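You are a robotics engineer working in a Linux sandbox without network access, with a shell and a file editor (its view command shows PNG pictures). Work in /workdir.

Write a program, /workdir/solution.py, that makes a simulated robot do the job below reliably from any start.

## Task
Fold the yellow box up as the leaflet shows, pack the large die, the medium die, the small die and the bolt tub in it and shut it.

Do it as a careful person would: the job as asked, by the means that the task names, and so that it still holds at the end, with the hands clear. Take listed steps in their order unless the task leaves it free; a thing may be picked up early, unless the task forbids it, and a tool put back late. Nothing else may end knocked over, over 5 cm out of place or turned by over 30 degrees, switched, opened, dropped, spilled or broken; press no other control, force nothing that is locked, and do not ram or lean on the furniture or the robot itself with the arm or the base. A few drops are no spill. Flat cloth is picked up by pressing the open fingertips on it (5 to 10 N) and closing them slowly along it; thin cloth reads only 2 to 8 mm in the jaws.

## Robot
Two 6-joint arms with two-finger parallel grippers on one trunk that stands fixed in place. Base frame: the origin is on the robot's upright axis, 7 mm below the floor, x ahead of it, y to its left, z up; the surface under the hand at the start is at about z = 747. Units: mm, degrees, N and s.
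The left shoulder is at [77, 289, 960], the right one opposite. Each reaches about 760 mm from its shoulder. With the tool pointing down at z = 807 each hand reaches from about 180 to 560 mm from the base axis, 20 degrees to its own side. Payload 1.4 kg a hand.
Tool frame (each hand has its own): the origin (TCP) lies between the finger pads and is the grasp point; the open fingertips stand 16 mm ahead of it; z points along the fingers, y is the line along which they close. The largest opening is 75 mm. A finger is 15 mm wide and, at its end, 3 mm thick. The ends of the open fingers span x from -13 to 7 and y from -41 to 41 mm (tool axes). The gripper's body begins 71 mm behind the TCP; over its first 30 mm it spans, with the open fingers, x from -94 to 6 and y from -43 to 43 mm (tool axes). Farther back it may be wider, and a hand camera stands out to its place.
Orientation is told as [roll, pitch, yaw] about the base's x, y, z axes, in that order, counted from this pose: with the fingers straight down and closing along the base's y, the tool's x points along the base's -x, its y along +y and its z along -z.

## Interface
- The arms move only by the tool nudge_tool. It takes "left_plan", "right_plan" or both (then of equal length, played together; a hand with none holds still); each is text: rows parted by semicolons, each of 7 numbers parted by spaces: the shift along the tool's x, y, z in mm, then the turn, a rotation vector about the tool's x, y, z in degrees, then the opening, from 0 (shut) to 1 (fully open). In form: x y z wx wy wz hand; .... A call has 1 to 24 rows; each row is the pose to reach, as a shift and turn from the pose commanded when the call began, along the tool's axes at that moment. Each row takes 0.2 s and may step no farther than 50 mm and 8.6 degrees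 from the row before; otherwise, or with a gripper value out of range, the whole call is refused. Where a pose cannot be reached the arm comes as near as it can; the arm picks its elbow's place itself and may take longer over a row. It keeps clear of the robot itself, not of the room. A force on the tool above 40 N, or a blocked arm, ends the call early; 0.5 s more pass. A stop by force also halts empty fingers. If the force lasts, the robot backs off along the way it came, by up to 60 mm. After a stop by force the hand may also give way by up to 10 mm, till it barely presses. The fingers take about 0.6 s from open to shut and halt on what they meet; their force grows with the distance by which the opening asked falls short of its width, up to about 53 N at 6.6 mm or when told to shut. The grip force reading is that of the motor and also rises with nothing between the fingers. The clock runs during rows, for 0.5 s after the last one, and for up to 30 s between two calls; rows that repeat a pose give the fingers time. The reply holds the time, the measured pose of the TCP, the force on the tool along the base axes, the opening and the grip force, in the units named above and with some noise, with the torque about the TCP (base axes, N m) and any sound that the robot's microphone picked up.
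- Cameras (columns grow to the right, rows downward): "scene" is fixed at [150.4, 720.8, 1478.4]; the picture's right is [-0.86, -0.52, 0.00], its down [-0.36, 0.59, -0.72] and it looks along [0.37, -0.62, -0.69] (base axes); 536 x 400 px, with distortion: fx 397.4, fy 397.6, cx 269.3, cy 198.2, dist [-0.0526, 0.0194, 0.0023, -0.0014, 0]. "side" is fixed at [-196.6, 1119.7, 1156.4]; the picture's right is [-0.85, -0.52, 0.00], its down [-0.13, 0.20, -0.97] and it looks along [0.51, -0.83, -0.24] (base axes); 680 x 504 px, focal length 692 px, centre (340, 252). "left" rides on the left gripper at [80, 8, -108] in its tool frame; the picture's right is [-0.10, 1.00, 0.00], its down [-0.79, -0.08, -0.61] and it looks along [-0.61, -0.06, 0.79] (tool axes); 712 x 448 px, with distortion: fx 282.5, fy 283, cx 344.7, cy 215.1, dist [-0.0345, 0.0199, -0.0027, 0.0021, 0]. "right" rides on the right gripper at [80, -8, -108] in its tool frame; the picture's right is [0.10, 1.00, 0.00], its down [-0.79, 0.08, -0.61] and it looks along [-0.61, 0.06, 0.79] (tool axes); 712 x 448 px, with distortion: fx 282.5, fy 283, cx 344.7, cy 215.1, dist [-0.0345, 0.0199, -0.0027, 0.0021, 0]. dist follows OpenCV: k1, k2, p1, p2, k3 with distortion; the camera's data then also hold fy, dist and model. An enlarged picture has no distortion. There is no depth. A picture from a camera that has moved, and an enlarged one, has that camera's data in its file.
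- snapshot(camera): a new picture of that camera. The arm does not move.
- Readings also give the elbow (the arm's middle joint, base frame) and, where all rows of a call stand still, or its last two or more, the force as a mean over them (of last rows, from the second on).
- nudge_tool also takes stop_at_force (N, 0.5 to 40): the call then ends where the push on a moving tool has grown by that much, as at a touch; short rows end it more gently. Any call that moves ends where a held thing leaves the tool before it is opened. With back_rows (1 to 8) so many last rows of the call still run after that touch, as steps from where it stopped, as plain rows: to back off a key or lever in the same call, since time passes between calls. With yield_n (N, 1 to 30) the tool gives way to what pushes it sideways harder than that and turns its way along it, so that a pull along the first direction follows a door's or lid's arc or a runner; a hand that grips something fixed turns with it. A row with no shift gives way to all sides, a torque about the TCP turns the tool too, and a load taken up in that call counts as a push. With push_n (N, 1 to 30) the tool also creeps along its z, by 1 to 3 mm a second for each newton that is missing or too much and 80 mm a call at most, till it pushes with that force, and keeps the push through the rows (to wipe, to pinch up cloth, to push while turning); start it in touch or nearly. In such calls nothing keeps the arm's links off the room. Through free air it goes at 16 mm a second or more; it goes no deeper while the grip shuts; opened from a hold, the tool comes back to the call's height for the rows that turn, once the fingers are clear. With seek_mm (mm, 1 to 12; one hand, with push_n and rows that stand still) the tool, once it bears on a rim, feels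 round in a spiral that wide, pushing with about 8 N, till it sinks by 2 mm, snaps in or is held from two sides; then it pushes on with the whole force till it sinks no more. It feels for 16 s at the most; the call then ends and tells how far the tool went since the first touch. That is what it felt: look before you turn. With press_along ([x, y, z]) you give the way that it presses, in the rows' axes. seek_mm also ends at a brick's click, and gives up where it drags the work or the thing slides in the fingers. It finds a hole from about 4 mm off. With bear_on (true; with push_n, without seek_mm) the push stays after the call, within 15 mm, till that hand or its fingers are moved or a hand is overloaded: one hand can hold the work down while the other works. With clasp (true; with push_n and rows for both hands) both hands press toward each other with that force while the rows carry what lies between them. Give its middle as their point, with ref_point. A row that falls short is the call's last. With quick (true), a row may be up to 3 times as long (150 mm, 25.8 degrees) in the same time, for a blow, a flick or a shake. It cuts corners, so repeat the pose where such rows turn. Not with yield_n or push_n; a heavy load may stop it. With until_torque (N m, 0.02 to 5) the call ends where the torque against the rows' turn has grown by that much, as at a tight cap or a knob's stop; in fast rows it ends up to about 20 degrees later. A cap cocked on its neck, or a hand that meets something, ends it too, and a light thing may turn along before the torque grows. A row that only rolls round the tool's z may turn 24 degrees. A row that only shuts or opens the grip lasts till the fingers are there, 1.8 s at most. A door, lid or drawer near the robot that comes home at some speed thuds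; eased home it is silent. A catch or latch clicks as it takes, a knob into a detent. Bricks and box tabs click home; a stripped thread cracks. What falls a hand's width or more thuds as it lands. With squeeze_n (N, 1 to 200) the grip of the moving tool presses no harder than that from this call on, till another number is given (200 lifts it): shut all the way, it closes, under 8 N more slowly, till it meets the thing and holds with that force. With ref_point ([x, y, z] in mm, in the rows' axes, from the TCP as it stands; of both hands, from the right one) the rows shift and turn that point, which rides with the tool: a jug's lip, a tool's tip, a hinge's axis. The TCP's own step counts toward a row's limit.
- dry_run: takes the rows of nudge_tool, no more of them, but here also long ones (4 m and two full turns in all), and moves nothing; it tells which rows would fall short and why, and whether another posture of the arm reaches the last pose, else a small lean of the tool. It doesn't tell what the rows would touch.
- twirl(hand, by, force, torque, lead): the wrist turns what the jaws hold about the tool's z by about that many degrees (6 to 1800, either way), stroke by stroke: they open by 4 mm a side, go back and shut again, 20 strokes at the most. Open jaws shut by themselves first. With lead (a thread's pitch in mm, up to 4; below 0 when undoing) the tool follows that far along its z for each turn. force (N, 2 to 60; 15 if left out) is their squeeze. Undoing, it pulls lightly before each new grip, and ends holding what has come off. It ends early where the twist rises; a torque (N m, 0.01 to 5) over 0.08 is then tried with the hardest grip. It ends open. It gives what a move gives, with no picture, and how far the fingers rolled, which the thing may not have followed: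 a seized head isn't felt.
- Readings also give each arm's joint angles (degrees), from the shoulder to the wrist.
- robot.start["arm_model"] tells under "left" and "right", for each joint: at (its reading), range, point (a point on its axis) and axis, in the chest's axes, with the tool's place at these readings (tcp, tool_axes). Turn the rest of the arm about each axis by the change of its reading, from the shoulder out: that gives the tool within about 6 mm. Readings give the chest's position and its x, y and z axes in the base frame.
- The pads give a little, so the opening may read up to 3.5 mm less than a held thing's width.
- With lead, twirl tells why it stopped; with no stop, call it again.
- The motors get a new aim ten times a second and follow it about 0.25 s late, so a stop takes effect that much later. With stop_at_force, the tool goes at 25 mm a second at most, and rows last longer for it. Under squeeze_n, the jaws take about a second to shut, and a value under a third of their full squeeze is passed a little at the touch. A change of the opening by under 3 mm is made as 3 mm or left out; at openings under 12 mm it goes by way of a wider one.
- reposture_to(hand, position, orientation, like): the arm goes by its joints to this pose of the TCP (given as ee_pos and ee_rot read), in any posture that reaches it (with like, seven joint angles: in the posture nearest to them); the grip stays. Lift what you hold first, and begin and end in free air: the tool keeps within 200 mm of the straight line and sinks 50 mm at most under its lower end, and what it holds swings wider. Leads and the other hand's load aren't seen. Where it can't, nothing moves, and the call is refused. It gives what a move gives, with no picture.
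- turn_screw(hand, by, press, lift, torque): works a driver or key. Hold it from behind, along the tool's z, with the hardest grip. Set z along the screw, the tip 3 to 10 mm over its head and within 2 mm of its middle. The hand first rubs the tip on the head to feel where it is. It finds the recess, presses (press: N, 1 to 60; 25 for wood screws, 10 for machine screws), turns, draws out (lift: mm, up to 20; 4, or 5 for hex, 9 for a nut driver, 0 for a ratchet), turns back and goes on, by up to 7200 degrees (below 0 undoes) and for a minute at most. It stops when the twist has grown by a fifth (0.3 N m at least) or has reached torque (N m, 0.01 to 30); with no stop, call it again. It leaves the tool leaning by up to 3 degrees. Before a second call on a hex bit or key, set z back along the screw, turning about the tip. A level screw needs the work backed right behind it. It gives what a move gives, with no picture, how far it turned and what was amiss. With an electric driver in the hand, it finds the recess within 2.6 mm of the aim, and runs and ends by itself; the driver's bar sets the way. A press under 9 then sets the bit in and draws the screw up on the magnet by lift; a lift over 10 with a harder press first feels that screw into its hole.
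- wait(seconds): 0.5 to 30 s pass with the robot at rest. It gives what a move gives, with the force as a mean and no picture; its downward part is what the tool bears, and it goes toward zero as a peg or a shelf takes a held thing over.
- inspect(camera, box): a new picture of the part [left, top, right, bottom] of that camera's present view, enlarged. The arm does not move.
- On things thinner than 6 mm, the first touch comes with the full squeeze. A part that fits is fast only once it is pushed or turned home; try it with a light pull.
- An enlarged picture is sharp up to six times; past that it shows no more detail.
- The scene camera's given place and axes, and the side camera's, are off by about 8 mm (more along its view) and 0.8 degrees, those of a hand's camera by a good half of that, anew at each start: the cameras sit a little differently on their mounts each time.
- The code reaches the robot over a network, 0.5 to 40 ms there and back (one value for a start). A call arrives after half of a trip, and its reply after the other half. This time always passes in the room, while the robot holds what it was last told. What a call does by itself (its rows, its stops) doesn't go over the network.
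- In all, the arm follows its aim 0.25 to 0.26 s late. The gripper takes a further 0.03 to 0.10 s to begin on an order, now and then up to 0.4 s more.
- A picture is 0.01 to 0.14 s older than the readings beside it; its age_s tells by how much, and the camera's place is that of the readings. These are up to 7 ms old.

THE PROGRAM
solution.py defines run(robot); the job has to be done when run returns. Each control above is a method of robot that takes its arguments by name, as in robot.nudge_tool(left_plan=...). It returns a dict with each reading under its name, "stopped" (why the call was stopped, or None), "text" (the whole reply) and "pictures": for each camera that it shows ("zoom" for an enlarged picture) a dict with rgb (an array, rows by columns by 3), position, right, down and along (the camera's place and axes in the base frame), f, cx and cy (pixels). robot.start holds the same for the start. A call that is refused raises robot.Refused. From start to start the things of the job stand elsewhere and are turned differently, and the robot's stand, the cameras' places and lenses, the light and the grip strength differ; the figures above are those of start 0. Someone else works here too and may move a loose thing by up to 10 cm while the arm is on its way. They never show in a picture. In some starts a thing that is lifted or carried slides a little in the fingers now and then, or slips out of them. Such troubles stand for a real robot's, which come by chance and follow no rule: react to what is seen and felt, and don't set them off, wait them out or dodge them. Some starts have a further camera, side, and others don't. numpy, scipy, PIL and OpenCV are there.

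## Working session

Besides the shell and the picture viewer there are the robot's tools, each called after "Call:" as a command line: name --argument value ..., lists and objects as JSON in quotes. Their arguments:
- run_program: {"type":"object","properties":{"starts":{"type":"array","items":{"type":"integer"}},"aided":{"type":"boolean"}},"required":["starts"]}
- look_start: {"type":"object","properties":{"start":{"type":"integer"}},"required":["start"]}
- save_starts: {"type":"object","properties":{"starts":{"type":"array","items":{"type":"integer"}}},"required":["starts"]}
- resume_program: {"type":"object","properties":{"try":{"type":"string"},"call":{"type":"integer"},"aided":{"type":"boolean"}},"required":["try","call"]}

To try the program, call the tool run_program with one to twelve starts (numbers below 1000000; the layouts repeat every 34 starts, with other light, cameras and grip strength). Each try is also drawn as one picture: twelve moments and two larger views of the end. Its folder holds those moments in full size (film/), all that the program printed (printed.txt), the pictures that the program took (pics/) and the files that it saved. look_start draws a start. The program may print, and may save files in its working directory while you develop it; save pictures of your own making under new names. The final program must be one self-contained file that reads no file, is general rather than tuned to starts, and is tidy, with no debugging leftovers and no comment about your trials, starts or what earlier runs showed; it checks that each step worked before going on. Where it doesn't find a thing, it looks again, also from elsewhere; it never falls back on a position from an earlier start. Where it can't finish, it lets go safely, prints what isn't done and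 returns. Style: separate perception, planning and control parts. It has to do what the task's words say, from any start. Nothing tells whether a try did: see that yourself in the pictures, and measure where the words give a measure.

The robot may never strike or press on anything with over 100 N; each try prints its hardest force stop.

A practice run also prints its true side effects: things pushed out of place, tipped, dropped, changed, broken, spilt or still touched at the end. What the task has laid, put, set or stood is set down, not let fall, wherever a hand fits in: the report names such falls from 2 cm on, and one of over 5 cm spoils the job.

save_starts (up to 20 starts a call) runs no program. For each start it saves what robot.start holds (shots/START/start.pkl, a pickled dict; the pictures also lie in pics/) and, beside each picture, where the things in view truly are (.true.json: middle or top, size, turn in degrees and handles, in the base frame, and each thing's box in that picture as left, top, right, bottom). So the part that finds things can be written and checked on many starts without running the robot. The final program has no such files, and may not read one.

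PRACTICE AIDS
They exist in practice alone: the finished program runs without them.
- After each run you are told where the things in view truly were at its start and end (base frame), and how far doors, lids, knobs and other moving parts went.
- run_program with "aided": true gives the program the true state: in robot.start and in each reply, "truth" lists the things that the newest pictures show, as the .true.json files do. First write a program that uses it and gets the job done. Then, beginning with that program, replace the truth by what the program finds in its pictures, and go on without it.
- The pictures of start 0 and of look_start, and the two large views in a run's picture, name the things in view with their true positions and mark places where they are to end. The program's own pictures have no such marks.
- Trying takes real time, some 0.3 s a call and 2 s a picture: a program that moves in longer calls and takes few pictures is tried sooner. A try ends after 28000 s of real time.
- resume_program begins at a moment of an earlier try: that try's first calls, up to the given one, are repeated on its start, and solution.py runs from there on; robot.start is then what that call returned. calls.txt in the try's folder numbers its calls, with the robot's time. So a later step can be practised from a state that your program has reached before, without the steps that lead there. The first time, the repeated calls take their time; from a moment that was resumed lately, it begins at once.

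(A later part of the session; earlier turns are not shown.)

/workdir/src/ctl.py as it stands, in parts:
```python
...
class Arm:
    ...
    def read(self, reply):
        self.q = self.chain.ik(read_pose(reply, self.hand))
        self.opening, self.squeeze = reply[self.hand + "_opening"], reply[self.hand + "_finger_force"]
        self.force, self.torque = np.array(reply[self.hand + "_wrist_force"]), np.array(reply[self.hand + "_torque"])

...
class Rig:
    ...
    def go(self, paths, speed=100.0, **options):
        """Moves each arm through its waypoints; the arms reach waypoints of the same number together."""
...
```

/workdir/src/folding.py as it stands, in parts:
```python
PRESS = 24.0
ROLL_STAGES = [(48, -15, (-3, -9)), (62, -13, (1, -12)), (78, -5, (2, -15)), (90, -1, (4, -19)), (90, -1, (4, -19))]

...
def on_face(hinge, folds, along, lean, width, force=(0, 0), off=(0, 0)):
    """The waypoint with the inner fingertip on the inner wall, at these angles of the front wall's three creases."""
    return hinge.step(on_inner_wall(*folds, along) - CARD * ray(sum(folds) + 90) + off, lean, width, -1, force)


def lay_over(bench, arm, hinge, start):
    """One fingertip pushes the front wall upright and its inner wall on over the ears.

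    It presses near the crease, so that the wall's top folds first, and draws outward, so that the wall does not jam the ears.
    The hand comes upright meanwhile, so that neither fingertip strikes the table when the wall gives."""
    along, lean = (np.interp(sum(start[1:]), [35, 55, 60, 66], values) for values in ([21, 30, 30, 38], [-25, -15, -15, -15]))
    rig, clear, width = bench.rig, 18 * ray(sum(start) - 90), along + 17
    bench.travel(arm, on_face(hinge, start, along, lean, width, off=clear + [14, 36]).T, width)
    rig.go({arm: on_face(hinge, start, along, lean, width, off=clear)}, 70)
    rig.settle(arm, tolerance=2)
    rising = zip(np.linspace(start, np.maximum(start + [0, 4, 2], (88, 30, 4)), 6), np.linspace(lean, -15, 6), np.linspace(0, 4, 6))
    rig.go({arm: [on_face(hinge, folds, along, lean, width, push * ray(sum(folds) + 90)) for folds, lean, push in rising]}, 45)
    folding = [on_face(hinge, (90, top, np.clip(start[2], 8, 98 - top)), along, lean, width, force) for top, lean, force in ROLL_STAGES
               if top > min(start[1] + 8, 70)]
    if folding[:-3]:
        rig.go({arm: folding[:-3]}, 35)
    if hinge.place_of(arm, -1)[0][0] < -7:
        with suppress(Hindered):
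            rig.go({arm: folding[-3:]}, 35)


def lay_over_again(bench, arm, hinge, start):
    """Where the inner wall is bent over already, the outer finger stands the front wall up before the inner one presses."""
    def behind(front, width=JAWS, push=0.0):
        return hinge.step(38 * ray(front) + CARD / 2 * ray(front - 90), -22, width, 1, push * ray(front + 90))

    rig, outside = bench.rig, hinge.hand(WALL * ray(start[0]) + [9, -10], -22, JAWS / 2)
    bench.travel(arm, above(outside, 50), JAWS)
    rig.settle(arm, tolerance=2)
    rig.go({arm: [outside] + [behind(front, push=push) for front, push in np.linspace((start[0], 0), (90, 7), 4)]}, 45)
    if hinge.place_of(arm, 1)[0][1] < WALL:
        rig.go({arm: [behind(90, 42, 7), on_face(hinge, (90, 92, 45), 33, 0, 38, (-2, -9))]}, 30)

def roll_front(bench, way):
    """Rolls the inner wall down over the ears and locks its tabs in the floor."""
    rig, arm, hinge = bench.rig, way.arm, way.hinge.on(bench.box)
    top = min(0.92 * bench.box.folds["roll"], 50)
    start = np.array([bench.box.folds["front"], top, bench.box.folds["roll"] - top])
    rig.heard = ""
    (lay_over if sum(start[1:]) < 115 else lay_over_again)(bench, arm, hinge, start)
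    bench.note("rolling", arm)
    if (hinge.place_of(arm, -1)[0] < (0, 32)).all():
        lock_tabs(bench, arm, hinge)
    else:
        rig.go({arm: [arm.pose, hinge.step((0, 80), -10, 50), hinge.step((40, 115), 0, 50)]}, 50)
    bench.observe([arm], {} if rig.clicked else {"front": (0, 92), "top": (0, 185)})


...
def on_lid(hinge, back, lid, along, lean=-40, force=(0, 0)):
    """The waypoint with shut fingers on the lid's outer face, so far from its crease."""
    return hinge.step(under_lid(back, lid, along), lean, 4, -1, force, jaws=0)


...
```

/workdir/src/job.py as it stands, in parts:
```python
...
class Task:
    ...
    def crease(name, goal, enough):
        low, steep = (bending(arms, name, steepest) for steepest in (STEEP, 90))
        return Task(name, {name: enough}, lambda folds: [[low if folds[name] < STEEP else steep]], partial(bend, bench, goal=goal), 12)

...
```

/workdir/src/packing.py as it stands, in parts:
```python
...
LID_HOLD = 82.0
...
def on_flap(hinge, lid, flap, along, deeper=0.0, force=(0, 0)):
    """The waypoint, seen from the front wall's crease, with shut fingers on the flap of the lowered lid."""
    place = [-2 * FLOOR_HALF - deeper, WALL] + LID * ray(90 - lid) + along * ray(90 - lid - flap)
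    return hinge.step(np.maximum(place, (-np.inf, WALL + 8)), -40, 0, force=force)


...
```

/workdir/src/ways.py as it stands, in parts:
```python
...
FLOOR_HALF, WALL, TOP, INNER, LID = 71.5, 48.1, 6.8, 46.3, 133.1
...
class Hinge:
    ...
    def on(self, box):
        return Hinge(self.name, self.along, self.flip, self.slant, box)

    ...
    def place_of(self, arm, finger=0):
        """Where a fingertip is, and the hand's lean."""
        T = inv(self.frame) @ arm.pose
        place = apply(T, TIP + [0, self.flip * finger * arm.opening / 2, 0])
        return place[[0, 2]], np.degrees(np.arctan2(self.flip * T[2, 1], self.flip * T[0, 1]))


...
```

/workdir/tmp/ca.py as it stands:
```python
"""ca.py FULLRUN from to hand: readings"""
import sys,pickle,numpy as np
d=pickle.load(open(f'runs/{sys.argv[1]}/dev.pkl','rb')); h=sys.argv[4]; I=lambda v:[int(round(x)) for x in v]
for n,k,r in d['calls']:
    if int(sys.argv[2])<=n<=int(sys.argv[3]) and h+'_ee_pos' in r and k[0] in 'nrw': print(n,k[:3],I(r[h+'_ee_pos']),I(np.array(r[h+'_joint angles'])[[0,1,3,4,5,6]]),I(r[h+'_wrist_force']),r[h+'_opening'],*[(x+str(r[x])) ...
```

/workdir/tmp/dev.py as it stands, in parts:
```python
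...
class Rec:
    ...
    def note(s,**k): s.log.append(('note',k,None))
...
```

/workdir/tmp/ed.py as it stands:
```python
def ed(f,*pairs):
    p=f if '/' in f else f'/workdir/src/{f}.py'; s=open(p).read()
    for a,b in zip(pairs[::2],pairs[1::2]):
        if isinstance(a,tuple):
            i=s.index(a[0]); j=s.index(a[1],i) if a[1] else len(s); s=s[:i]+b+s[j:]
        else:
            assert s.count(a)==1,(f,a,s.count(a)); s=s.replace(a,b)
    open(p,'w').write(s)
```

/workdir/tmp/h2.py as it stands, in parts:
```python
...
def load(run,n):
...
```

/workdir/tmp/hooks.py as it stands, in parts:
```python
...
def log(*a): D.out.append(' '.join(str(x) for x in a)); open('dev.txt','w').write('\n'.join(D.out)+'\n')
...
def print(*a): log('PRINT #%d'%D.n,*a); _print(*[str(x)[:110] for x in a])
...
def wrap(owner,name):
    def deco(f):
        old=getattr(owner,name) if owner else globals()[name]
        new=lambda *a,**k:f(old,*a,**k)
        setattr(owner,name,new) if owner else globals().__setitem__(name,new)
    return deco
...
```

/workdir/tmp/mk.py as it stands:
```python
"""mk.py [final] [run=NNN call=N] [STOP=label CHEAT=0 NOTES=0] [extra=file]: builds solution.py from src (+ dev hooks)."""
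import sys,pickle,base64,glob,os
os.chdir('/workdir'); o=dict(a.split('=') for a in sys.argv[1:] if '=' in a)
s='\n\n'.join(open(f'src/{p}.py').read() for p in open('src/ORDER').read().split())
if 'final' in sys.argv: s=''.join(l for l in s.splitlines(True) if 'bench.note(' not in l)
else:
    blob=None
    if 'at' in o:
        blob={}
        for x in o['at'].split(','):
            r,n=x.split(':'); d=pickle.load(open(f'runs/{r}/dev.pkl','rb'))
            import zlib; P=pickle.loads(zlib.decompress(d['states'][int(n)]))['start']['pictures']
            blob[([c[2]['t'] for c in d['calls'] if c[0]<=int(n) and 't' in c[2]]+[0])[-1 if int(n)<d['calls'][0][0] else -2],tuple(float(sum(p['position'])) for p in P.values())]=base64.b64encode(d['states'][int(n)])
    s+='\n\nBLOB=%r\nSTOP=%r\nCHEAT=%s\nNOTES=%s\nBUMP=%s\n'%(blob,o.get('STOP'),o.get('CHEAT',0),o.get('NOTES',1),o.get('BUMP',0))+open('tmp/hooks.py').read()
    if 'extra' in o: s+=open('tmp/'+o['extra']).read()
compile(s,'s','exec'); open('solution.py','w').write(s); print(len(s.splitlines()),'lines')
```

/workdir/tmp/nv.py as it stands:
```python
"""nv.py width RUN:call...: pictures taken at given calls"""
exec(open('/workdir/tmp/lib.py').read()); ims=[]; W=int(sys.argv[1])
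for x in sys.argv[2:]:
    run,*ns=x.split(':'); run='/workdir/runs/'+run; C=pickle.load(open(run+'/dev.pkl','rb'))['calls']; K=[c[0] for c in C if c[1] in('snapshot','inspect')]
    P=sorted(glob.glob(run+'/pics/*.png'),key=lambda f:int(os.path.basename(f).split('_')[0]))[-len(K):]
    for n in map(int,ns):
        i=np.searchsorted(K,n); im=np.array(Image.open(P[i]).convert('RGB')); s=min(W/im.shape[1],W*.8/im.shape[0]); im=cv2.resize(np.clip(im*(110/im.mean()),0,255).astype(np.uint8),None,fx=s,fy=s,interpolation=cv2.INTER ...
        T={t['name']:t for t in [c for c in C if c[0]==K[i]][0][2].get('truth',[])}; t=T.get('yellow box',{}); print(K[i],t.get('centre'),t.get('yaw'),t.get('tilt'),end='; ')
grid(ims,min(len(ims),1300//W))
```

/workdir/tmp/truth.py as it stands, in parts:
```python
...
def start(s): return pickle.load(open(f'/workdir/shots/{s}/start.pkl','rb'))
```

```bash
cd /workdir && cat runs/152*/dev.txt | cut -c1-200; sed -n '/^def lift_lid/,$p' src/folding.py | sed -n '/^def on_lid/,$p'; grep -n "^LID_" src/*.py
```

```text
  see#550 (415,185,-13)  agree 0.77/433
#550 t=1108/963 roll r (-20, 1, 20) pin [ 0. 42.] tilt 20
  see#560 (415,185,-13)  agree 0.79/422
start [53.9 50.  34. ]
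   ph f[-1.3 -4.5  1.6]#563 tip [ -20.1 -112.4   80.8] dev [-0.1 -1.8 -2.2] op 56.0 top=55 inner=28
   ph f[-2.  -7.   4.4]#566 tip [-20.5 -62.3  48.6] dev [-0.5 -5.8 -4.4] op 56.0 front=88 top=66 inner=32 ns=87 nfe=112 fs=87 ffe=112
   ph f[-3.4 -5.4 12.8]#568 tip [-21.  -62.9  42.8] dev [-0.9 -8.7 -4.9] op 56.0 front=92 top=64 inner=37 nfe=116 fs=90 ffe=116
   ph f[-3.  -1.9 19.9]#570 tip [-20.4 -64.9  44.7] dev [ -0.3 -10.8  -4.2] op 56.0 front=91 top=62 inner=45 nfe=114 fs=92 ffe=115
   more f[-0.8  2.5 23.5]#574 tip [-21.4 -67.   41.6] dev [ -1.4 -12.9  -7.3] op 56.0 front=91 top=60 nfe=114 fs=92 ffe=114
   more f[-1.2  2.5 26.8]#576 tip [-22.8 -69.5  35.2] dev [ -2.7 -15.4 -13.7] op 56.0 front=91 top=59 inner=51 nfe=113 fs=92 ffe=113
END #577 t=1142 wall 1000
def on_lid(hinge, back, lid, along, lean=-40, force=(0, 0)):
    """The waypoint with shut fingers on the lid's outer face, so far from its crease."""
    return hinge.step(under_lid(back, lid, along), lean, 4, -1, force, jaws=0)


def raise_back_wall(bench, way, goal):
    """Shut fingers behind the lid push till the back wall stands. Gives their path, the lid's angle and their place on it."""
    hinge, back, lid = way.hinge.on(bench.box), bench.box.folds["back"], bench.box.folds["lid"]
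    along, give = (108, 25) if lid < 22 else (25, 4)
    touch = under_lid(back, lid, along)
    outside = np.array([max(under_lid(back, lid, LID)[0], touch[0]) + 30, touch[1] - 6])
    bench.travel(way.arm, hinge.hand(outside + [10, 50], -40), 0)
    arc = [on_lid(hinge, back + share * (goal - back), lid + share * give, along) for share in np.linspace(0, 1, 8)]
    bench.rig.go({way.arm: [hinge.hand(outside, -40)] + arc}, 60)
    return arc, lid + give, along


def push_lid_up(bench, way):
    """Creases the back wall, so that the lid stays up."""
    arc = raise_back_wall(bench, way, 85)[0]
    bench.note("pushed", way.arm)
    bench.rig.go({way.arm: arc[:1:-1] + [way.hinge.on(bench.box).hand(under_lid(35, 0, LID + 25), -40)]}, 90)
    bench.box = bench.box.folded({"back": 35, "lid": 7})
    bench.observe([way.arm], {"back": (10, 80), "lid": (-15, 45)})


def relocate(bench, way, target):
    """Carries the box by a wall."""
    rig, arm, start = bench.rig, way.arm, bench.box.pose
    hold, hover = way.keys
    bench.make_way(arm, np.array([start @ hold, target @ hold]))
    bench.travel(arm, start @ hover, way.opening)
    rig.settle(arm, tolerance=2)
    rig.go({arm: start @ hold}, 60)
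    rig.set_grip({arm: 0}, squeeze_n=28)
    rig.go({arm: [above(blend(start, target, share) @ hold, 7) for share in np.linspace(0, 1, 5)]}, 70, squeeze_n=200)
    rig.settle(arm, tolerance=3)
    bench.box = bench.box.moved(target)
    rig.go({arm: [Step(target @ hold, speed=30)] + [Step(target @ hold, way.opening)] * 3 + [target @ hover]}, 80)
    bench.observe([arm], {})
src/packing.py:1:LID_RANGES = {"back": (10, 92), "lid": (-10, 98)}
src/packing.py:2:LID_HOLD = 82.0
```

```bash
cd /workdir && sed -n '/^def shut_lid/,$p' src/packing.py; grep -n "def flap_tucking" -B12 -A10 src/ways.py | cut -d- -f2- | cut -c1-170; grep -h "home#\|tucked#" runs/151_start{102,112,510,515,17}/dev.txt runs/148*/dev.txt | paste - - | sed 's/op 0.0//g'; python tmp/nv.py 430 151_start509:800:807:809 151_start518:773:783:785
```

```text
def shut_lid(bench, lowering, tucking):
    """One hand lowers the lid, the other tucks its flap in behind the front wall, and the first presses it home."""
    rig, upper, lower = bench.rig, lowering.arm, tucking.arm
    bench.make_way(upper, bench.box.pose @ lowering.keys)
    _, lid, along = raise_back_wall(bench, lowering, 92)
    hinge = lowering.hinge.on(bench.box)
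    rig.go({upper: [on_lid(hinge, 90, *stage, -35) for stage in np.linspace((lid, along), (66, LID_HOLD), 6)[1:]]}, 50)
    rig.settle(upper, tolerance=2)
    bench.box = bench.box.folded({"back": 90, "lid": 66, "flap": min(bench.box.folds["flap"], 60)})
    bench.travel(lower, on_flap(tucking.hinge.on(bench.box), 66, bench.box.folds["flap"] - 28, 65).T, 0)
    if not any(tuck_flap(bench, lowering, tucking, deeper) for deeper in (6, 11, 16)):
        raise Hindered("the flap does not go in")
    rig.go({lower: [tucking.hinge.on(bench.box).hand(place, -40) for place in ((8, 64), (60, 100))]}, 50)
    press_home(bench, lowering)


def press_home(bench, lowering):
    """Presses the lid down, lets go, and looks after a while whether it has stayed there."""
    rig, arm, hinge = bench.rig, lowering.arm, lowering.hinge.on(bench.box)
    rig.go({arm: [on_lid(hinge, 90, 90, 100, -35, (0, -4)), on_lid(hinge, 90, 92, 100, -35, (0, -8))]}, 30)
    bench.note("home", arm)
    rig.go({arm: [on_lid(hinge, 90, angle, 100, -35) for angle in (90, 70, 50, 20)]}, 50)
    bench.box = bench.box.folded({"back": 88, "lid": 91, "flap": 88, "near_wing": 92, "far_wing": 92})
    rig.take(rig.robot.wait(seconds=5))
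    bench.observe(rig.arms, LID_RANGES)
    keys = [(215, 95), (205, 38), under_lid(16, 0, 108), under_lid(55, 15, 110), under_lid(90, 25, 105)]
    ways = [Way(arm, [hinge.hand(key, -40) for key in keys], 0, cost, hinge=hinge)
            for hinge, cost in hinges("back", (0, -35, 35), (0, -12, 12, -24, 24))]
    return Move(ways, pins_at([(x, y, 0) for x in (-45, 0, 45) for y in (-35, -22, -10)]), [{"back": 84, "lid": lid} for lid in (0, 25)])


def lid_lowering(arm):
    keys = [((175, 85), -40), ((185, 140), -40), (under_lid(70, 15, 105), -40), (under_lid(90, 66, 95), -35), (under_lid(90, 92, 100), -35)]
    return Move([Way(arm, [hinge.hand(*key) for key in keys], 0, cost, hinge=hinge)
                 for hinge, cost in hinges("back", (0, -25, 25), (0, -12, 12, -24, 24))])


183:def flap_tucking(arm):
    return Move([Way(arm, [hinge.hand(place, -40) for place in ((58, 100), (-22, 72), (-14, 56))], 0, cost, hinge=hinge)
                 for hinge, cost in hinges("front", (0, -25, 25), (0, -12, 12, -24, 24))])


HAND_CORNERS = np.array([[80, 0, -120, 17], [-80, -40, -65, 18], [-80, 40, -65, 18], [-10, -50, -50, 12], [-10, 50, -50, 12],
                         [0, -38, 12, 4], [0, 38, 12, 4], [-43, 0, -175, 28]], float)


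def carrying(arms, box):
    """Ways to take the box elsewhere by a standing wall."""
   tucked#878 tip [ -3.2 -52.1  60.8] dev [-3.2 -7.  -5.1] 	   home#881 tip [ -3.4 -17.5  49. ] dev [-3.4  9.4  0.1] 
   tucked#896 tip [-24.4 -51.4  63. ] dev [ 0.6 -6.2 -2.3] 	   home#899 tip [  0.1 -12.3  46.2] dev [ 0.1 14.5 -0.3] 
   tucked#847 tip [ -0.4 -49.6  65.5] dev [-0.4 -4.6 -1. ] 	   home#850 tip [ -1.8 -11.1  47.3] dev [-1.8 15.7  0.8] 
   tucked#834 tip [ -0.  -51.   65.9] dev [-0.  -6.1 -1.4] 	   home#837 tip [  1.3 -14.7  47.1] dev [ 1.3 12.1  0.7] 
   tucked#886 tip [-23.5 -50.3  66.7] dev [ 1.5 -5.1  1.5] 	   home#889 tip [  1.6 -18.3  47.2] dev [1.6 8.5 0.7] 
   tucked#740 tip [-24.1 -49.1  64.3] dev [ 0.9 -4.1 -1.9]  back=85 lid=74 flap=110	   home#745 tip [ -1.5 -16.   44. ] dev [-1.5 10.8 -2.4]  lid=92 flap=88 nw=95
   tucked#806 tip [-23.6 -49.6  65. ] dev [ 1.4 -4.1  2.2]  inner=88 back=86 lid=78 flap=94	   home#811 tip [  0.1 -11.2  47.7] dev [ 0.1 15.6  1.2]  inner=88 lid=92 flap=88
   tucked#837 tip [  0.5 -50.2  66.5] dev [ 0.5 -5.5 -2. ]  inner=88 back=85 lid=75 flap=110	   home#842 tip [  1.5 -12.9  47. ] dev [ 1.5 13.9  0.6]  inner=88 lid=92 flap=88
   tucked#709 tip [-23.8 -48.2  65.5] dev [ 1.2 -3.   0.1]  inner=88 back=85 lid=75 flap=114 nw=96	   home#714 tip [  0.4 -15.   44.9] dev [ 0.4 11.8 -1.5]  inner=88 lid=92 flap=88 nw=95
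   tucked#735 tip [ -1.9 -50.7  58.6] dev [-1.9 -5.  -2.5]  inner=88 back=86 lid=77 flap=113	   home#740 tip [ -1.4 -12.2  48.3] dev [-1.4 14.6  1.8]  lid=92 flap=88
   tucked#643 tip [ -1.8 -50.2  63.7] dev [-1.8 -5.3 -3.4]  back=85 lid=76 flap=114	   home#648 tip [  1.7 -15.   47.8] dev [ 1.8 11.8  1.3]  lid=92 flap=88 fbe=94
   tucked#890 tip [ -3.1 -49.3  61.1] dev [-3.1 -3.9 -2.9]  back=86 lid=76 flap=114	   home#895 tip [ -1.  -12.1  47. ] dev [-1.  14.8  0.5]  lid=92 flap=88
   tucked#845 tip [  0.7 -48.8  64.8] dev [ 0.7 -3.6 -0. ]  back=85 lid=75 flap=114	   home#850 tip [ -0.9 -16.6  47.6] dev [-0.9 10.3 -0.1]  lid=92 flap=88
800 [370.0, 40.0, 750.0] 10.0 0; 808 [370.0, 39.0, 750.0] 10.0 0; 809 [370.0, 39.0, 750.0] 10.0 0; 773 [439.0, -123.0, 732.0] 16.0 0; 784 [439.0, -122.0, 732.0] 16.0 0; 785 [439.0, -122.0, 732.0] 16.0 0; 
```

View /workdir/tmp/m.png

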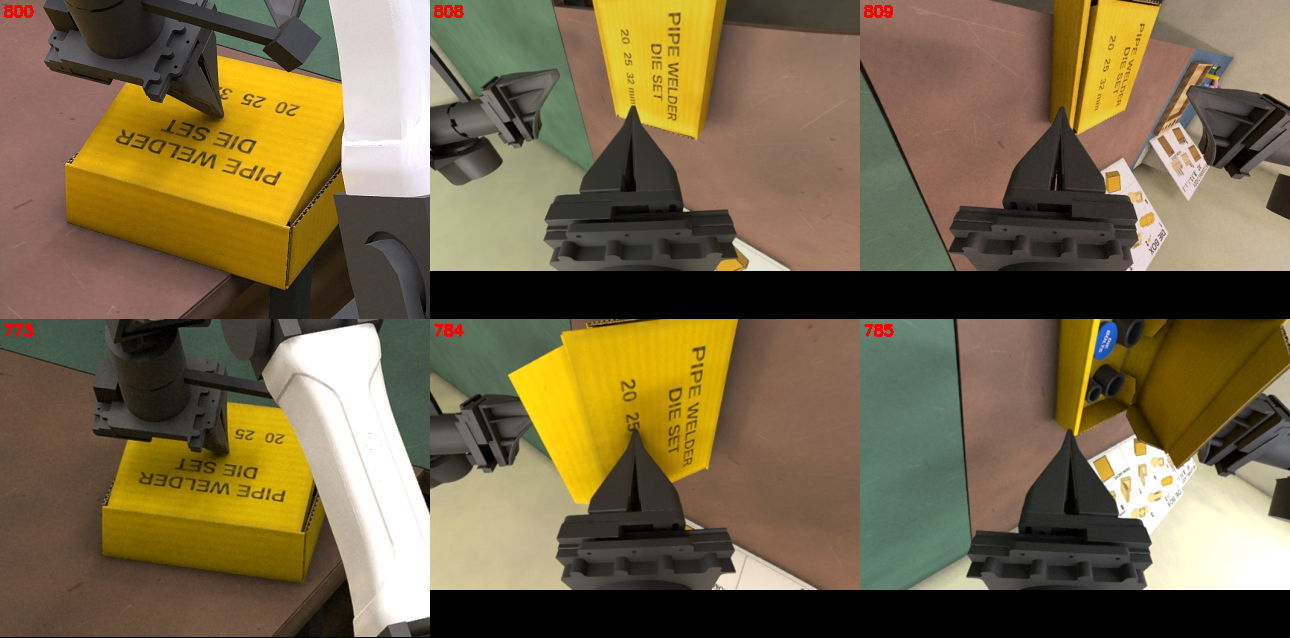

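```bash
cd /workdir && sed -n '/^def on_flap/,/^def shut_lid/p' src/packing.py; grep -n "def under_lid" -A4 src/*.py | cut -d- -f3-; grep -n "^WALL\|^INNER\|LID =" src/*.py; python tmp/ca.py 151_start518 772 781 right;  python tmp/ca.py 151_start518 772 781 left; python tmp/ca.py 151_start515 832 835 right; sed -n 774,781p runs/151_start518/calls.txt
```

```text
def on_flap(hinge, lid, flap, along, deeper=0.0, force=(0, 0)):
    """The waypoint, seen from the front wall's crease, with shut fingers on the flap of the lowered lid."""
    place = [-2 * FLOOR_HALF - deeper, WALL] + LID * ray(90 - lid) + along * ray(90 - lid - flap)
    return hinge.step(np.maximum(place, (-np.inf, WALL + 8)), -40, 0, force=force)


def tuck_flap(bench, lowering, tucking, deeper):
    """One hand pushes the flap in and the other lowers the lid. Tells whether that sank so far that the flap must be inside."""
    rig, upper, lower = bench.rig, lowering.arm, tucking.arm
    bench.glance([lower], {"lid": (50, 77)})
    hinge, front = lowering.hinge.on(bench.box), tucking.hinge.on(bench.box)
    lid, flap = bench.box.folds["back"] + bench.box.folds["lid"] - 90, min(bench.box.folds["flap"], 60)
    if lid > 70:
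        rig.go({upper: on_lid(hinge, 90, lid, LID_HOLD, -35, (-1, -2))}, 30)
    misread = hinge.place_of(upper)[0][1] - under_lid(90, lid, LID_HOLD)[1]
    rig.go({lower: on_flap(front, lid, flap - 28, 36)})
    rig.settle(lower, tolerance=2)
    rig.go({lower: [on_flap(front, lid, angle, along, more, 2 * ray(-lid - angle))
                    for angle, along, more in np.linspace((flap, 32, 0), (113, 35, deeper), 5)]}, 30)
    bench.note("tucked", lower)
    for press in (5, 9):
        rig.go({upper: on_lid(hinge, 90, 80, LID_HOLD, -35, (-1, -press)), lower: on_flap(front, 80, 108, 15, deeper, (-2, -press / 4))}, 20)
        bench.note("lowered", upper)
        if hinge.place_of(upper)[0][1] - np.clip(misread, -5, 4) < under_lid(90, 78, LID_HOLD)[1]:
            return True
    rig.go({upper: on_lid(hinge, 90, 64, LID_HOLD, -35),
            lower: [on_flap(front, 64, *place) for place in ((113, 20, deeper), (70, 34), (flap - 28, 65))]}, 30)
    return False


def shut_lid(bench, lowering, tucking):
src/ways.py:165:def under_lid(back, lid, along):
    """The place on the lid's outer face so far from its crease, seen from the back wall's crease."""
    return WALL * ray(back) + along * ray(back + lid) - CARD / 2 * ray(back + lid + 90)


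src/ways.py:2:FLOOR_HALF, WALL, TOP, INNER, LID = 71.5, 48.1, 6.8, 46.3, 133.1
774 nud [474, -238, 849] [-5, 49, 72, 62, 50, -20] [-7, 1, 1] 0.0 
775 nud [462, -214, 826] [-2, 48, 80, 54, 50, -16] [4, -1, -1] 0.0 
776 nud [464, -215, 831] [-2, 48, 79, 54, 50, -16] [0, 0, -3] 0.0 
777 nud [465, -215, 833] [-2, 47, 79, 54, 50, -15] [1, 1, -2] 0.0 
778 nud [460, -192, 801] [2, 46, 88, 41, 53, -8] [6, -10, 4] 0.0 
779 nud [460, -195, 794] [2, 48, 87, 42, 53, -10] [-5, -4, 3] 0.0 
780 nud [476, -260, 841] [-7, 52, 69, 65, 51, -23] [-7, 3, 0] 0.0 
781 nud [476, -260, 841] [-7, 52, 69, 65, 51, -23] [-8, 3, 1] 0.0 
774 nud [434, -127, 820] [40, 52, 76, 19, 72, 63] [-5, 4, 2] 0.0 
775 nud [434, -127, 820] [40, 52, 76, 19, 72, 63] [-4, 5, 2] 0.0 
776 nud [434, -127, 820] [40, 52, 76, 19, 72, 63] [-4, 4, 3] 0.0 
777 nud [434, -127, 820] [40, 52, 76, 19, 72, 63] [-5, 3, 3] 0.0 
778 nud [434, -126, 817] [40, 53, 76, 19, 73, 62] [-4, 5, 2] 0.0 
779 nud [434, -128, 808] [40, 54, 75, 19, 73, 63] [-7, 7, 8] 0.0 
780 nud [435, -131, 806] [40, 54, 75, 18, 73, 63] [-4, 6, 8] 0.0 
781 nud [434, -133, 800] [40, 58, 69, 24, 73, 64] [-8, 15, 20] 0.0 
833 nud [396, -78, 847] [16, 35, 101, 33, 50, 23] [-5, -2, 2] 0.0 
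834 nud [397, -42, 813] [21, 41, 100, 25, 53, 29] [-5, -5, 2] 0.0 
835 nud [393, -51, 796] [21, 42, 101, 24, 54, 28] [0, -2, 3] 0.0 
774 1655.7 s nudge_tool
775 1656.8 s nudge_tool
776 1657.8 s nudge_tool
777 1658.7 s nudge_tool
778 1661.6 s nudge_tool
779 1663.2 s nudge_tool
780 1665.9 s nudge_tool
781 1667.9 s nudge_tool
```

```bash
cd /workdir && grep -h -B1 "tucked#" runs/14[4-8]*/dev.txt runs/151*/dev.txt | grep -v "^--" | sed 's/.*) lid=\([0-9]*\).*/\1/; s/.*tip \[ *[-0-9.]* *\([-0-9.]*\) *\([-0-9.]*\) *\].*/\1,\2;/' | tr '\n' ' '; grep -n '"flap"' src/blank.py
```

```text
67 -52.6,67.3; 66 -52.1,69.; 66 -52.3,68.6;    settle#851 r [8.0, 5.8, 3.1, 2.4, 2.8] -44.6,58.1; 77 -37.9,50.9; 66 -51.7,71.3; 68 -51.3,67.1; 66 -49.6,66.9; 67 -50.3,65.3; 65 -52.1,68.9; 66 -51.8,65.1; 65 -51.8,67.7; 66 -49.7,66.8; 66 -43.3,68.; 69 -43.7,62.7; 66 -51.,67.9; 67 -48.7,66.7; 68 -50.4,65.9; 78 -43.1,53.6; 66 -51.9,66.2;    settle#914 r [7.1, 6.9, 1.3] -49.6,64.4;    settle#925 r [7.0, 5.7, 2.2, 2.7, 2.4] -42.5,53.2; 64 -47.7,66.5; 73 -44.9,58.9; 65 -49.3,69.2; 66 -49.1,64.3; 68 -49.6,65.; 66 -50.2,66.5;    settle#708 r [9.7, 7.0, 2.8, 1.3] -48.2,65.5; 69 -50.7,58.6; 65 -50.2,63.7; 67 -49.3,61.1; 67 -48.8,64.8; 66 -52.1,60.8; 66 -51.4,63.;    settle#885 r [6.9, 5.7, 1.5] -50.3,66.7; 68 -49.1,60.5; 66 -49.6,65.5; 65 -51.,65.9; 69 -65.7,61.4; 67 -44.7,61.7; 71 -44.1,58.3; 70 -44.,59.7; 70 -42.7,63.1; 71 -42.7,59.3; 18:        "flap": ("lid", (0, 252.7), (1, 0), mirrored([(77.7, 252.7), (65.6, 292.7)])),
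```

```bash
cd /workdir && cat > tmp/e.py <<'E'
exec(open('tmp/ed.py').read())
ed('packing','''    for press in (5, 9):
''','''    if not is_past(front, lower):
        rig.go({upper: on_lid(hinge, 90, 56, LID_HOLD, -35), lower: on_flap(front, 60, 115, 35, deeper, (-2, 1))}, 30)
    for press in (5, 9) if is_past(front, lower) else ():
''','''    rig.go({upper: on_lid(hinge, 90, 64, LID_HOLD, -35),
            lower: [on_flap(front, 64, *place)''','''    rig.go({upper: on_lid(hinge, 90, 61, LID_HOLD, -35),
            lower: [on_flap(front, 61, *place)''',
'def tuck_flap(','''def is_past(front, arm):
    """Whether the fingers have got in over the front wall, so that the flap has not caught on it."""
    return front.place_of(arm)[0][0] < -2 * TOP


def tuck_flap(''','(66, LID_HOLD)','(64, LID_HOLD)','"lid": 66,','"lid": 64,','on(bench.box), 66,','on(bench.box), 64,',
'''    rig.go({arm: [on_lid(hinge, 90, 90, 100, -35, (0, -4)), on_lid(hinge, 90, 92, 100, -35, (0, -8))]}, 30)
    bench.note("home", arm)
''','''    rig.go({arm: on_lid(hinge, 90, 90, 100, -35, (0, -4))}, 30)
    for press in (8, 13, 18):
        rig.go({arm: on_lid(hinge, 90, 92, 100, -35, (0, -press))}, 30)
        bench.note("home", arm)
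        if hinge.place_of(arm)[0][1] < WALL + 1:
            break
''')
E
python tmp/e.py; cat > tmp/x1.py <<'E'

@wrap(None,'lay_over')
def _(old,b,arm,h,start):
    log('start',start); old(b,arm,h,start); b.note('ph f%s'%arm.force,arm)
    along=np.interp(sum(start[1:]),[35, 55, 60, 66],[21, 30, 30, 38])
    for lever in (40,46):
        place=h.place_of(arm,-1)[0]
        if place[1]<32 or place[0]>-7: break
        b.rig.go({arm:[on_face(h,(90,90,0),along,-12,along+17,(0,0)),on_face(h,(90,85,0),lever,-15,lever+17,(-7,0))]},35); b.note('slid %s'%h.place_of(arm,-1)[0],arm)
        with suppress(Hindered): b.rig.go({arm:[on_face(h,(90,90,8),lever,lean,lever+17,force) for _,lean,force in ROLL_STAGES]},35)
        b.note('again f%s'%arm.force,arm); along=lever
@wrap(None,'roll_front')
def _(old,b,w): old(b,w); raise SystemError
E
python tmp/mk.py at=151_start507:548 extra=x1.py
```

```text
2743 lines
```

Call:
resume_program --try "151_start507" --call 548 --aided true

```text
start 507: the program ran to its end; ended at 1202 s after 54 calls; force stops 0; side effects: die box is still touched; picture: runs/153_start507/film.png
truly, at the start (base frame, mm): yellow box middle [331.0, 141.0, 737.0], turned 0.0 degrees; large die middle [454.0, -107.0, 752.0], turned -169.0 degrees; yellow box inside top [331.0, 143.0, 739.0], turned 0.0 degrees; medium die middle [327.0, -73.0, 751.0], turned -84.0 degrees; small die middle [530.0, -96.0, 750.0], turned 163.0 degrees; bolt tub middle [391.0, -125.0, 751.0], turned -3.0 degrees; yellow box front wall middle [332.0, 45.0, 737.0], turned to -0.0 degrees (shut 90.0, open 0.0); yellow box wall top middle [332.0, 18.0, 737.0], turned to -0.0 degrees (shut 90.0, open 0.0); yellow box left side middle [221.0, 141.0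, 737.0], turned to -0.0 degrees (shut 90.0, open 0.0); yellow box inner wall middle [332.0, -9.0, 737.0], turned to 0.0 degrees (shut 90.0, open 0.0); yellow box left front ear middle [221.0, 43.0, 737.0], turned to -0.0 degrees (shut 90.0, open 0.0); yellow box right side middle [442.0, 142.0, 737.0], turned to 0.0 degrees (shut 90.0, open 0.0); yellow box back wall middle [331.0, 237.0, 737.0], turned to -0.0 degrees (shut 90.0, open 0.0); yellow box right front ear middle [442.0, 44.0, 737.0], turned to -0.0 degrees (shut 90.0, open 0.0); yellow box left back ear middle [220.0, 236.0, 737.0], turned to 0.0 degrees (shut 90.0, open 0.0); yellow box right back ear middle [441.0, 237.0, 737.0], turned to 0.0 degrees (shut 90.0, open 0.0)
truly, at the end (base frame, mm): yellow box middle [404.0, 191.0, 737.0], turned -12.0 degrees; large die middle [454.0, -107.0, 752.0], turned -169.0 degrees; yellow box inside top [405.0, 192.0, 739.0], turned -12.0 degrees; medium die middle [327.0, -73.0, 751.0], turned -84.0 degrees; small die middle [530.0, -96.0, 750.0], turned 163.0 degrees; bolt tub middle [391.0, -125.0, 751.0], turned -3.0 degrees; yellow box wall top middle [390.0, 124.0, 785.0], turned to 87.1 degrees (shut 90.0, open 0.0); yellow box back wall middle [425.0, 284.0, 737.0], turned to 0.0 degrees (shut 90.0, open 0.0); yellow box left back ear middle [360.0, 270.0, 762.0], turned to 90.3 degrees (shut 90.0, open 0.0); yellow box right back ear middle [477.0, 244.0, 761.0], turned to 91.0 degrees (shut 90.0, open 0.0); yellow box front wall middle [389.0, 120.0, 761.0], turned to 89.4 degrees (shut 90.0, open 0.0); yellow box inner wall middle [391.0, 127.0, 762.0], turned to 92.0 degrees (shut 90.0, open 0.0); yellow box left front ear middle [334.0, 136.0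, 762.0], turned to 89.6 degrees (shut 90.0, open 0.0); yellow box left side middle [319.0, 209.0, 761.0], turned to 89.0 degrees (shut 90.0, open 0.0); yellow box right side middle [489.0, 172.0, 761.0], turned to 89.2 degrees (shut 90.0, open 0.0); yellow box right front ear middle [446.0, 112.0, 762.0], turned to 89.6 degrees (shut 90.0, open 0.0)
truly, parts that move: yellow box front wall turns from 90 (shut) to 0 (open) degrees: -0 at the start, -0 to 91.5 on the way, 89.4 at the end; yellow box wall top turns from 90 (shut) to 0 (open) degrees: -0 at the start, -0 to 89.1 on the way, 87.1 at the end; yellow box left side turns from 90 (shut) to 0 (open) degrees: -0 at the start, -0 to 91.2 on the way, 89 at the end; yellow box inner wall turns from 90 (shut) to 0 (open) degrees: 0 at the start, 0 to 108.7 on the way, 92 at the end; yellow box left front ear turns from 90 (shut) to 0 (open) degrees: -0 at the start, -0 to 115.6 on the way, 89.6 at the end; yellow box right side turns from 90 (shut) to 0 (open) degrees: 0 at the start, 0 to 91.4 on the way, 89.2 at the end; yellow box back wall turns from 90 (shut) to 0 (open) degrees: -0 at the start, -0 to 0.1 on the way, 0 at the end; yellow box right front ear turns from 90 (shut) to 0 (open) degrees: -0 at the start, -0 to 116.1 on the way, 89.6 at the end
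```

```bash
cd /workdir && cat runs/153*/dev.txt | cut -c1-200
```

```text
  see#550 (415,185,-13)  agree 0.77/433
#550 t=1108/6 roll r (-20, 1, 20) pin [ 0. 42.] tilt 20
  see#560 (415,185,-13)  agree 0.78/423
start [53.9 50.  33.9]
   ph f[-2.7 -2.1 19.8]#567 tip [-21.3 -65.   45. ] dev [ -1.3 -10.8  -3.9] op 56.0 front=92 top=62 inner=44 nfe=115 fs=91 ffe=115
   slid [-52.2  56.7]#569 tip [-21.  -46.9  50.5] dev [-1.   5.8 -0.8] op 57.3 front=84 top=61 inner=34 ns=84 ffe=92
   again f[ 1.2 -1.8 14.1]#571 tip [-26.7 -60.9  16. ] dev [ -6.7  -7.7 -32.5] op 56.3 front=85 top=68 inner=63 fs=88
   rolling#572 tip [-26.7 -60.9  16. ] dev [ -6.7  -7.7 -32.5] op 56.3 front=84 top=68 inner=63 fs=88
   pinched#578 tip [-24.5 -68.9  21.5] dev [-4.5  0.3  1.9] op 9.0 front=90 top=72 inner=109 fs=88
   pinched#584 tip [-21.4 -68.3  18.9] dev [-1.4  0.8 -0.7] op 9.0 front=90 top=74 inner=106 fs=88
   [589] click, click 
   pinched#590 tip [-19.8 -68.9  18.1] dev [ 0.2  0.2 -1.5] op 9.0 front=90 top=84 inner=96 fs=89
   pinched#596 tip [-18.5 -68.7  17.9] dev [ 1.5  0.4 -1.7] op 8.6 front=90 top=89 inner=92 fs=89
  see#602 (415,185,-13)  agree 0.90/491
END #602 t=1202 wall 135
```

```bash
cd /workdir && cat > tmp/e.py <<'E'
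exec(open('tmp/ed.py').read())
ed('folding','''            rig.go({arm: folding[-3:]}, 35)
''','''            rig.go({arm: folding[-3:]}, 35)
    for along, lever in ((along, 38), (38, 42)):
        outward, height = hinge.place_of(arm, -1)[0]
        if height > ROLLED and outward < -TOP:
            bench.note("stuck", arm)
            press_farther(rig, arm, hinge, along, lever)


def press_farther(rig, arm, hinge, along, lever):
    """Where the inner wall has stayed level: eases off, which frees the ears under it, and presses farther from its crease."""
    rig.go({arm: [on_face(hinge, (90, 90, 0), along, -12, along + 17), on_face(hinge, (90, 83, 0), lever, -15, lever + 17, (-4, 0))]}, 35)
    with suppress(Hindered):
        rig.go({arm: [on_face(hinge, (90, 90, 8), lever, lean, lever + 17, force) for _, lean, force in ROLL_STAGES]}, 35)
''','< (0, 32)).all()','< (0, ROLLED)).all()','[0][0] < -7:','[0][0] < -TOP:','ROLL_STAGES = ','ROLLED = 32.0\nROLL_STAGES = ')
E
python tmp/e.py; sed -n '1,/^def on_inner_wall/p' src/folding.py; sed -n '/^def lift_lid/,/^def on_lid/p' src/folding.py; python tmp/ca.py 151_start518 406 411 left
```

```text
PRESS = 24.0
ROLLED = 32.0
ROLL_STAGES = [(48, -15, (-3, -9)), (62, -13, (1, -12)), (78, -5, (2, -15)), (90, -1, (4, -19)), (90, -1, (4, -19))]


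def span(length, foothold, angle, lean):
    """Jaw width that holds a panel at an angle while the inner fingertip stands at the foothold inside its crease."""
    if angle <= 90 + lean:
        return foothold * cosd(lean) + length * cosd(angle - lean) + CARD / 2
    return foothold * cosd(lean) - (foothold * sind(lean) * sind(angle - 90 - lean) - CARD / 2) / cosd(angle - 90 - lean)


def leaning(arm, waypoint, lean):
    """The waypoint for a lean, or for a lesser one where the arm's reach is short."""
    return min((waypoint(lean * share) for share in np.linspace(1, 0.5, 9)), key=lambda step: max(arm.solve(step.T)[1], 2))


def nip_rim(rig, arm, hinge, foothold, closed):
    """Takes a flat panel between the fingertips, the outer one against its rim. Gives the hand's lean.

    The outer tip is set on the table, the hand rolls till the inner one bears, and the jaws close as the outer one is unloaded."""
    def rolled(lean, width, over=0.0, press=PRESS, **more):
        return hinge.step((-foothold, max(CARD, -width * sind(lean)) - CARD / 2 + over), lean, width, -1, (0, -press), **more)

    def inner_share():
        force = hinge.frame[:3, :3].T @ arm.force
        return 0.5 + (hinge.frame[:3, 1] @ arm.torque * 1000 + TIP[2] * force[0]) / max(force[2], 8) / arm.opening

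    width = closed + 6
    rig.go({arm: rolled(-7, width, 10, 0)}, 120)
    rig.settle(arm, tolerance=2, rounds=2)
    rig.go({arm: [rolled(-7, width, -1, 0), rolled(-7, width, 0, 0.7 * PRESS, bearing=1), rolled(-5, width, bearing=0)]}, 25)
    for lean in np.arange(-4.5, 2, 0.45):
        if inner_share() > 0.3:
            break
        rig.go({arm: rolled(lean, width, bearing=0)})
    rig.go({arm: [rolled(np.interp(k, [3, 13], [lean - 0.45, lean + 0.35]), np.interp(k, [0, 6], [width, closed]),
                         jaws=closed - 14, bearing=0) for k in range(14)]}, squeeze_n=13)
    return lean + 0.35


def bend(bench, way, goal):
    """Bends a panel up with one hand: one fingertip pins the card inside the crease, the other draws the rim up and over."""
    rig, arm, hinge = bench.rig, way.arm, way.hinge.on(bench.box)
    length, angle = LENGTHS[hinge.name], max(bench.box.folds[hinge.name], 0)
    rim, rise, foothold = length * cosd(angle) + CARD / 2, length * sind(angle), foothold_for(hinge.name, angle)
    lean, width = np.interp(angle, [FLAT, 20, 60, 90], [-1, 1, 2, 15]), min(JAWS, foothold + rim + 12)

    def stand(lean, width, height=CARD / 2, press=PRESS, **more):
        press *= np.interp(lean, (22, 35), (1, 0.86))
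        return leaning(arm, lambda lean: hinge.step((-foothold, height), lean, width, -1, (0, -press), **more), lean)

    bench.travel(arm, stand(lean, width, rise + 30).T, width)
    if angle < FLAT:
        lean = nip_rim(rig, arm, hinge, foothold, foothold + rim)
        foothold = np.clip(arm.opening + 3 - rim, 8, foothold)
    else:
        rig.go({arm: stand(lean, width, max(9, rise + 4), 0)}, 120)
        rig.settle(arm, tolerance=2, rounds=2)
        rig.go({arm: [stand(lean, width, 7, 0), stand(lean, width, -2, 0, speed=25), stand(lean, width, -1, speed=25)]}, 70)
        rig.go({arm: [stand(lean - 0.3, width - less, jaws=max(0, foothold + rim - 14), bearing=-0.3) for less in (2, 4, 6, 7, 7, 7)]},
               squeeze_n=13)
    bite, least, path = max(CARD / 2, length * sind(angle - lean) - foothold * sind(lean)), 0, []
    for lean in np.linspace(lean, way.lean, 8)[1:]:
        lifted = (bite + foothold * sind(lean)) / length
        least = max(0, span(length, foothold, min(goal, 168), lean))
        width = max(least, span(length, foothold, lean + (np.degrees(np.arcsin(lifted)) if lifted < 0.85 else 90), lean))
        path.append(stand(lean, width, jaws=max(least - 4 * (lifted < 0.7), width - 10), speed=18 if angle + lean < 18 else None))
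    if lifted > 0.7:
        path += [stand(lean, narrower) for narrower in np.linspace(width, least, 6)[1:]]
    arm.gauge()
    rig.go({arm: path}, 60)
    reached = goal if lifted > 0.7 else lean + np.degrees(np.arcsin(lifted))
    if reached > 175 and arm.opening < least + 12 and foothold > length + 3:
        rig.go({arm: [stand(20, 18), stand(6, 18, bearing=0), stand(6, 18, bearing=0), stand(25, 18)]}, 70)
        lean = 25
    easing = [stand(lean, wider, press=press, jaws=wider + 3)
              for wider, press in zip(np.linspace(arm.opening, 72, 6), np.linspace(PRESS, 0, 6))]
    rig.go({arm: easing + [stand(lean, JAWS, 20, 0), stand(0, JAWS, length + 15, 0)]}, 90, squeeze_n=200)
    bench.box = bench.box.folded({hinge.name: max(angle, springs_back_to(reached))})
    bench.observe([arm], {hinge.name: (angle - 10, 110)})
    if bench.box.folds[hinge.name] < min(angle + 3, STEEP):
        way.cost += 2


def turn_ear(bench, way, name):
    """Takes an ear by its faces and turns it in against its wall."""
    rig, arm, box = bench.rig, way.arm, bench.box
    start, side = box.folds[name], box.folds[PANELS[name][0]]
    heading = start + way.lead

    def grip(angle):
        return box.pose @ ear_grip(name, np.interp(angle, [start, start + 50], [side, 89]), angle, heading, way.flip)

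    width = 30 + way.lead / 3
    bench.travel(arm, above(grip(start), 36), width)
    rig.settle(arm, tolerance=2)
    rig.go({arm: grip(start)}, 50)
    rig.go({arm: [Step(grip(heading), 4), Step(grip(heading), 0), grip(heading), grip(heading)]}, 40, squeeze_n=20)
    if arm.opening < CARD / 3:
        raise Hindered(f"the {name} is not in the hand")
    rest = max(heading, min(way.goal, springs_back_to(way.goal) + 16))
    rig.go({arm: [grip(angle) for angle in np.linspace(heading, way.goal, 14)[1:]]}, 100)
    rig.go({arm: [grip(angle) for angle in np.linspace(way.goal, rest, 6)[1:]]
            + [Step(grip(rest), wider) for wider in (10, 20, 30)] + [above(grip(rest), 45)]}, 90, squeeze_n=200)
    expected = springs_back_to(way.goal) - 8
    bench.box = box.folded({name: expected})
    bench.observe([arm], {name: (expected - 22, expected + 18)})


def on_inner_wall(front, top, inner, along):
def lift_lid(bench, way, goal=62.0):
    """Takes the flap by its faces and lifts the lid and the back wall off the table."""
    rig, arm, box = bench.rig, way.arm, bench.box
    start, rest, grip = box.folds["back"], springs_back_to(goal), partial(flap_grip, way.hinge, way.lean, box)
    bench.travel(arm, grip(start, 60), 30)
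    rig.settle(arm, tolerance=2)
    rig.go({arm: grip(start)}, 50)
    rig.set_grip({arm: 0}, squeeze_n=25)
    rig.go({arm: [grip(back) for back in np.linspace(start, goal, 8)[1:]]}, 80)
    bench.note("lifted", arm)
    rig.go({arm: [grip(back) for back in np.linspace(goal, rest, 4)[1:]]
            + [Step(grip(rest), width) for width in (10, 20, 30)] + [grip(rest, 70)]}, 80, squeeze_n=200)
    bench.box = box.folded({"back": rest - 8})
    bench.observe([arm], {"back": (0, 60), "lid": (-15, 45), "flap": (20, 90)})


def on_lid(hinge, back, lid, along, lean=-40, force=(0, 0)):
406 nud [399, 251, 742] [7, 41, 107, 29, 89, 8] [0, -2, 29] 70.6 
407 nud [399, 251, 742] [7, 41, 107, 30, 89, 8] [0, -2, 30] 70.6 
408 nud [399, 251, 742] [7, 41, 107, 30, 89, 8] [0, -2, 29] 70.6 
409 nud [400, 250, 743] [7, 41, 107, 30, 89, 8] [1, 0, 28] 70.6 
410 nud [399, 250, 743] [7, 41, 106, 30, 89, 8] [1, 0, 28] 70.6 
411 nud [398, 249, 742] [7, 41, 106, 31, 89, 8] [1, 1, 24] 67.5 
```

```bash
cd /workdir && cat > tmp/t.py <<'E'
import glob,re,collections
H=collections.defaultdict(list)
for f in sorted(glob.glob('runs/14[478]*/dev.txt')+glob.glob('runs/15*/dev.txt')):
    s=open(f).read()
    if 'survey #' not in s: continue
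    c=collections.Counter(re.findall(r'^#\d+ t=\S+ (\w+) ',s,re.M))
    for k,v in c.items(): H[k].append(v)
for k,v in H.items(): print(k,dict(sorted(collections.Counter(v).items())))
E
python tmp/t.py; cp tmp/t.py tmp/cnt.py
```

```text
near_side {5: 11, 6: 12, 7: 11, 9: 2}
far_side {4: 2, 5: 14, 6: 14, 7: 4, 8: 2}
carry {2: 3, 3: 10, 4: 8, 5: 9, 6: 3, 8: 2, 9: 1}
near_front_ear {1: 28, 2: 8}
far_back_ear {1: 2, 2: 30, 3: 4}
far_front_ear {1: 12, 2: 23, 3: 1}
near_back_ear {1: 32, 2: 4}
front {1: 16, 2: 14, 3: 2, 4: 3, 5: 1}
roll {1: 11, 2: 17, 3: 3, 4: 1, 5: 1, 7: 2, 10: 1}
far_wing {4: 28, 5: 7}
near_wing {3: 8, 4: 22, 5: 2, 6: 2, 7: 1}
flap {2: 19, 3: 10, 4: 4, 8: 1, 10: 1}
lid {1: 32, 2: 1, 4: 1}
back {1: 32, 2: 1}
pack {5: 11, 6: 15, 7: 5, 9: 1}
shut {1: 31, 6: 1}
top {1: 20, 2: 1}
```

```bash
cd /workdir && grep -c "press_farther" src/folding.py; cat > tmp/nip.py <<'E'
import glob,re,pickle,sys
for f in sorted(sum((glob.glob(f'runs/{a}*/dev.txt') for a in sys.argv[1:]),[])):
    s=open(f).read(); C={c[0]:c for c in pickle.load(open(f[:-3]+'pkl','rb'))['calls']}; ang={}; out={}
    for m in re.finditer(r'^#(\d+) t=\S+ (flap|\w+_wing|\w+_side) (\w) .*?see#(\d+) \S+ \2=(-?\d+)',s,re.M|re.S):
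        n=m[2]; h={'l':'left','r':'right'}[m[3]]
        if ang.get(n,0)<5:
            op=[C[k][2][h+'_opening'] for k in range(int(m[1])+1,int(m[4])) if C[k][1]=='nudge_tool' and C[k][2][h+'_wrist_force'][2]>12]
            out.setdefault(n,[]).append('%dx%.0f>%s=%s'%(len(op)-2,op[0],'>'.join('%.1f'%o for o in op[-2:]),m[5]) if op else 'none')
        ang[n]=int(m[5])
    for n,v in out.items():
        if len(v)>2 or n=='flap' and f[5:8]=='151': print(f[5:-8],n,' '.join(v))
E
python tmp/nip.py 144 147 148 151; grep -n "def foothold_for" -A5 src/ways.py; grep -n "^FLAT\|^LENGTHS\|FLAT,\|STEEP =" src/ways.py
```

```text
2
147_start98 flap 4x72>68.0>48.8=1 5x71>67.0>47.2=1 7x71>63.0>46.5=23
151_start102 flap 5x71>47.8>44.5=25
151_start112 flap 4x71>50.0>45.9=2 5x71>45.8>45.7=2 4x71>48.7>44.6=2 5x72>65.1>45.6=1 5x72>47.5>47.3=2 5x71>68.1>46.9=2 6x72>67.9>46.9=2 6x71>65.9>46.6=1 6x71>61.6>49.1=25
151_start17 flap 4x71>47.5>43.4=18
151_start509 flap 4x71>63.7>47.6=22
151_start510 flap 5x71>61.5>46.2=24
151_start515 flap 6x71>62.2>47.9=18
151_start518 flap 8x71>67.5>48.4=1 8x72>65.5>46.4=1 7x71>69.8>48.4=1 7x72>70.6>48.8=1 7x71>64.0>48.0=1 8x71>62.0>46.8=1 9x72>63.6>49.9=25
83:def foothold_for(name, angle):
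84-    """How far inside its crease a fingertip stands while the other one takes a panel that stands at this angle."""
85-    length = LENGTHS[name]
86-    return min(24 if angle < FLAT else length + 5, JAWS - length * cosd(angle) - CARD / 2 - 7.5)
87-
88-
1:LENGTHS = {"near_side": 48.2, "far_side": 48.2, "near_wing": 40.1, "far_wing": 40.1, "flap": 40.0}
4:FLAT, STEEP = 5.0, 50.0
```

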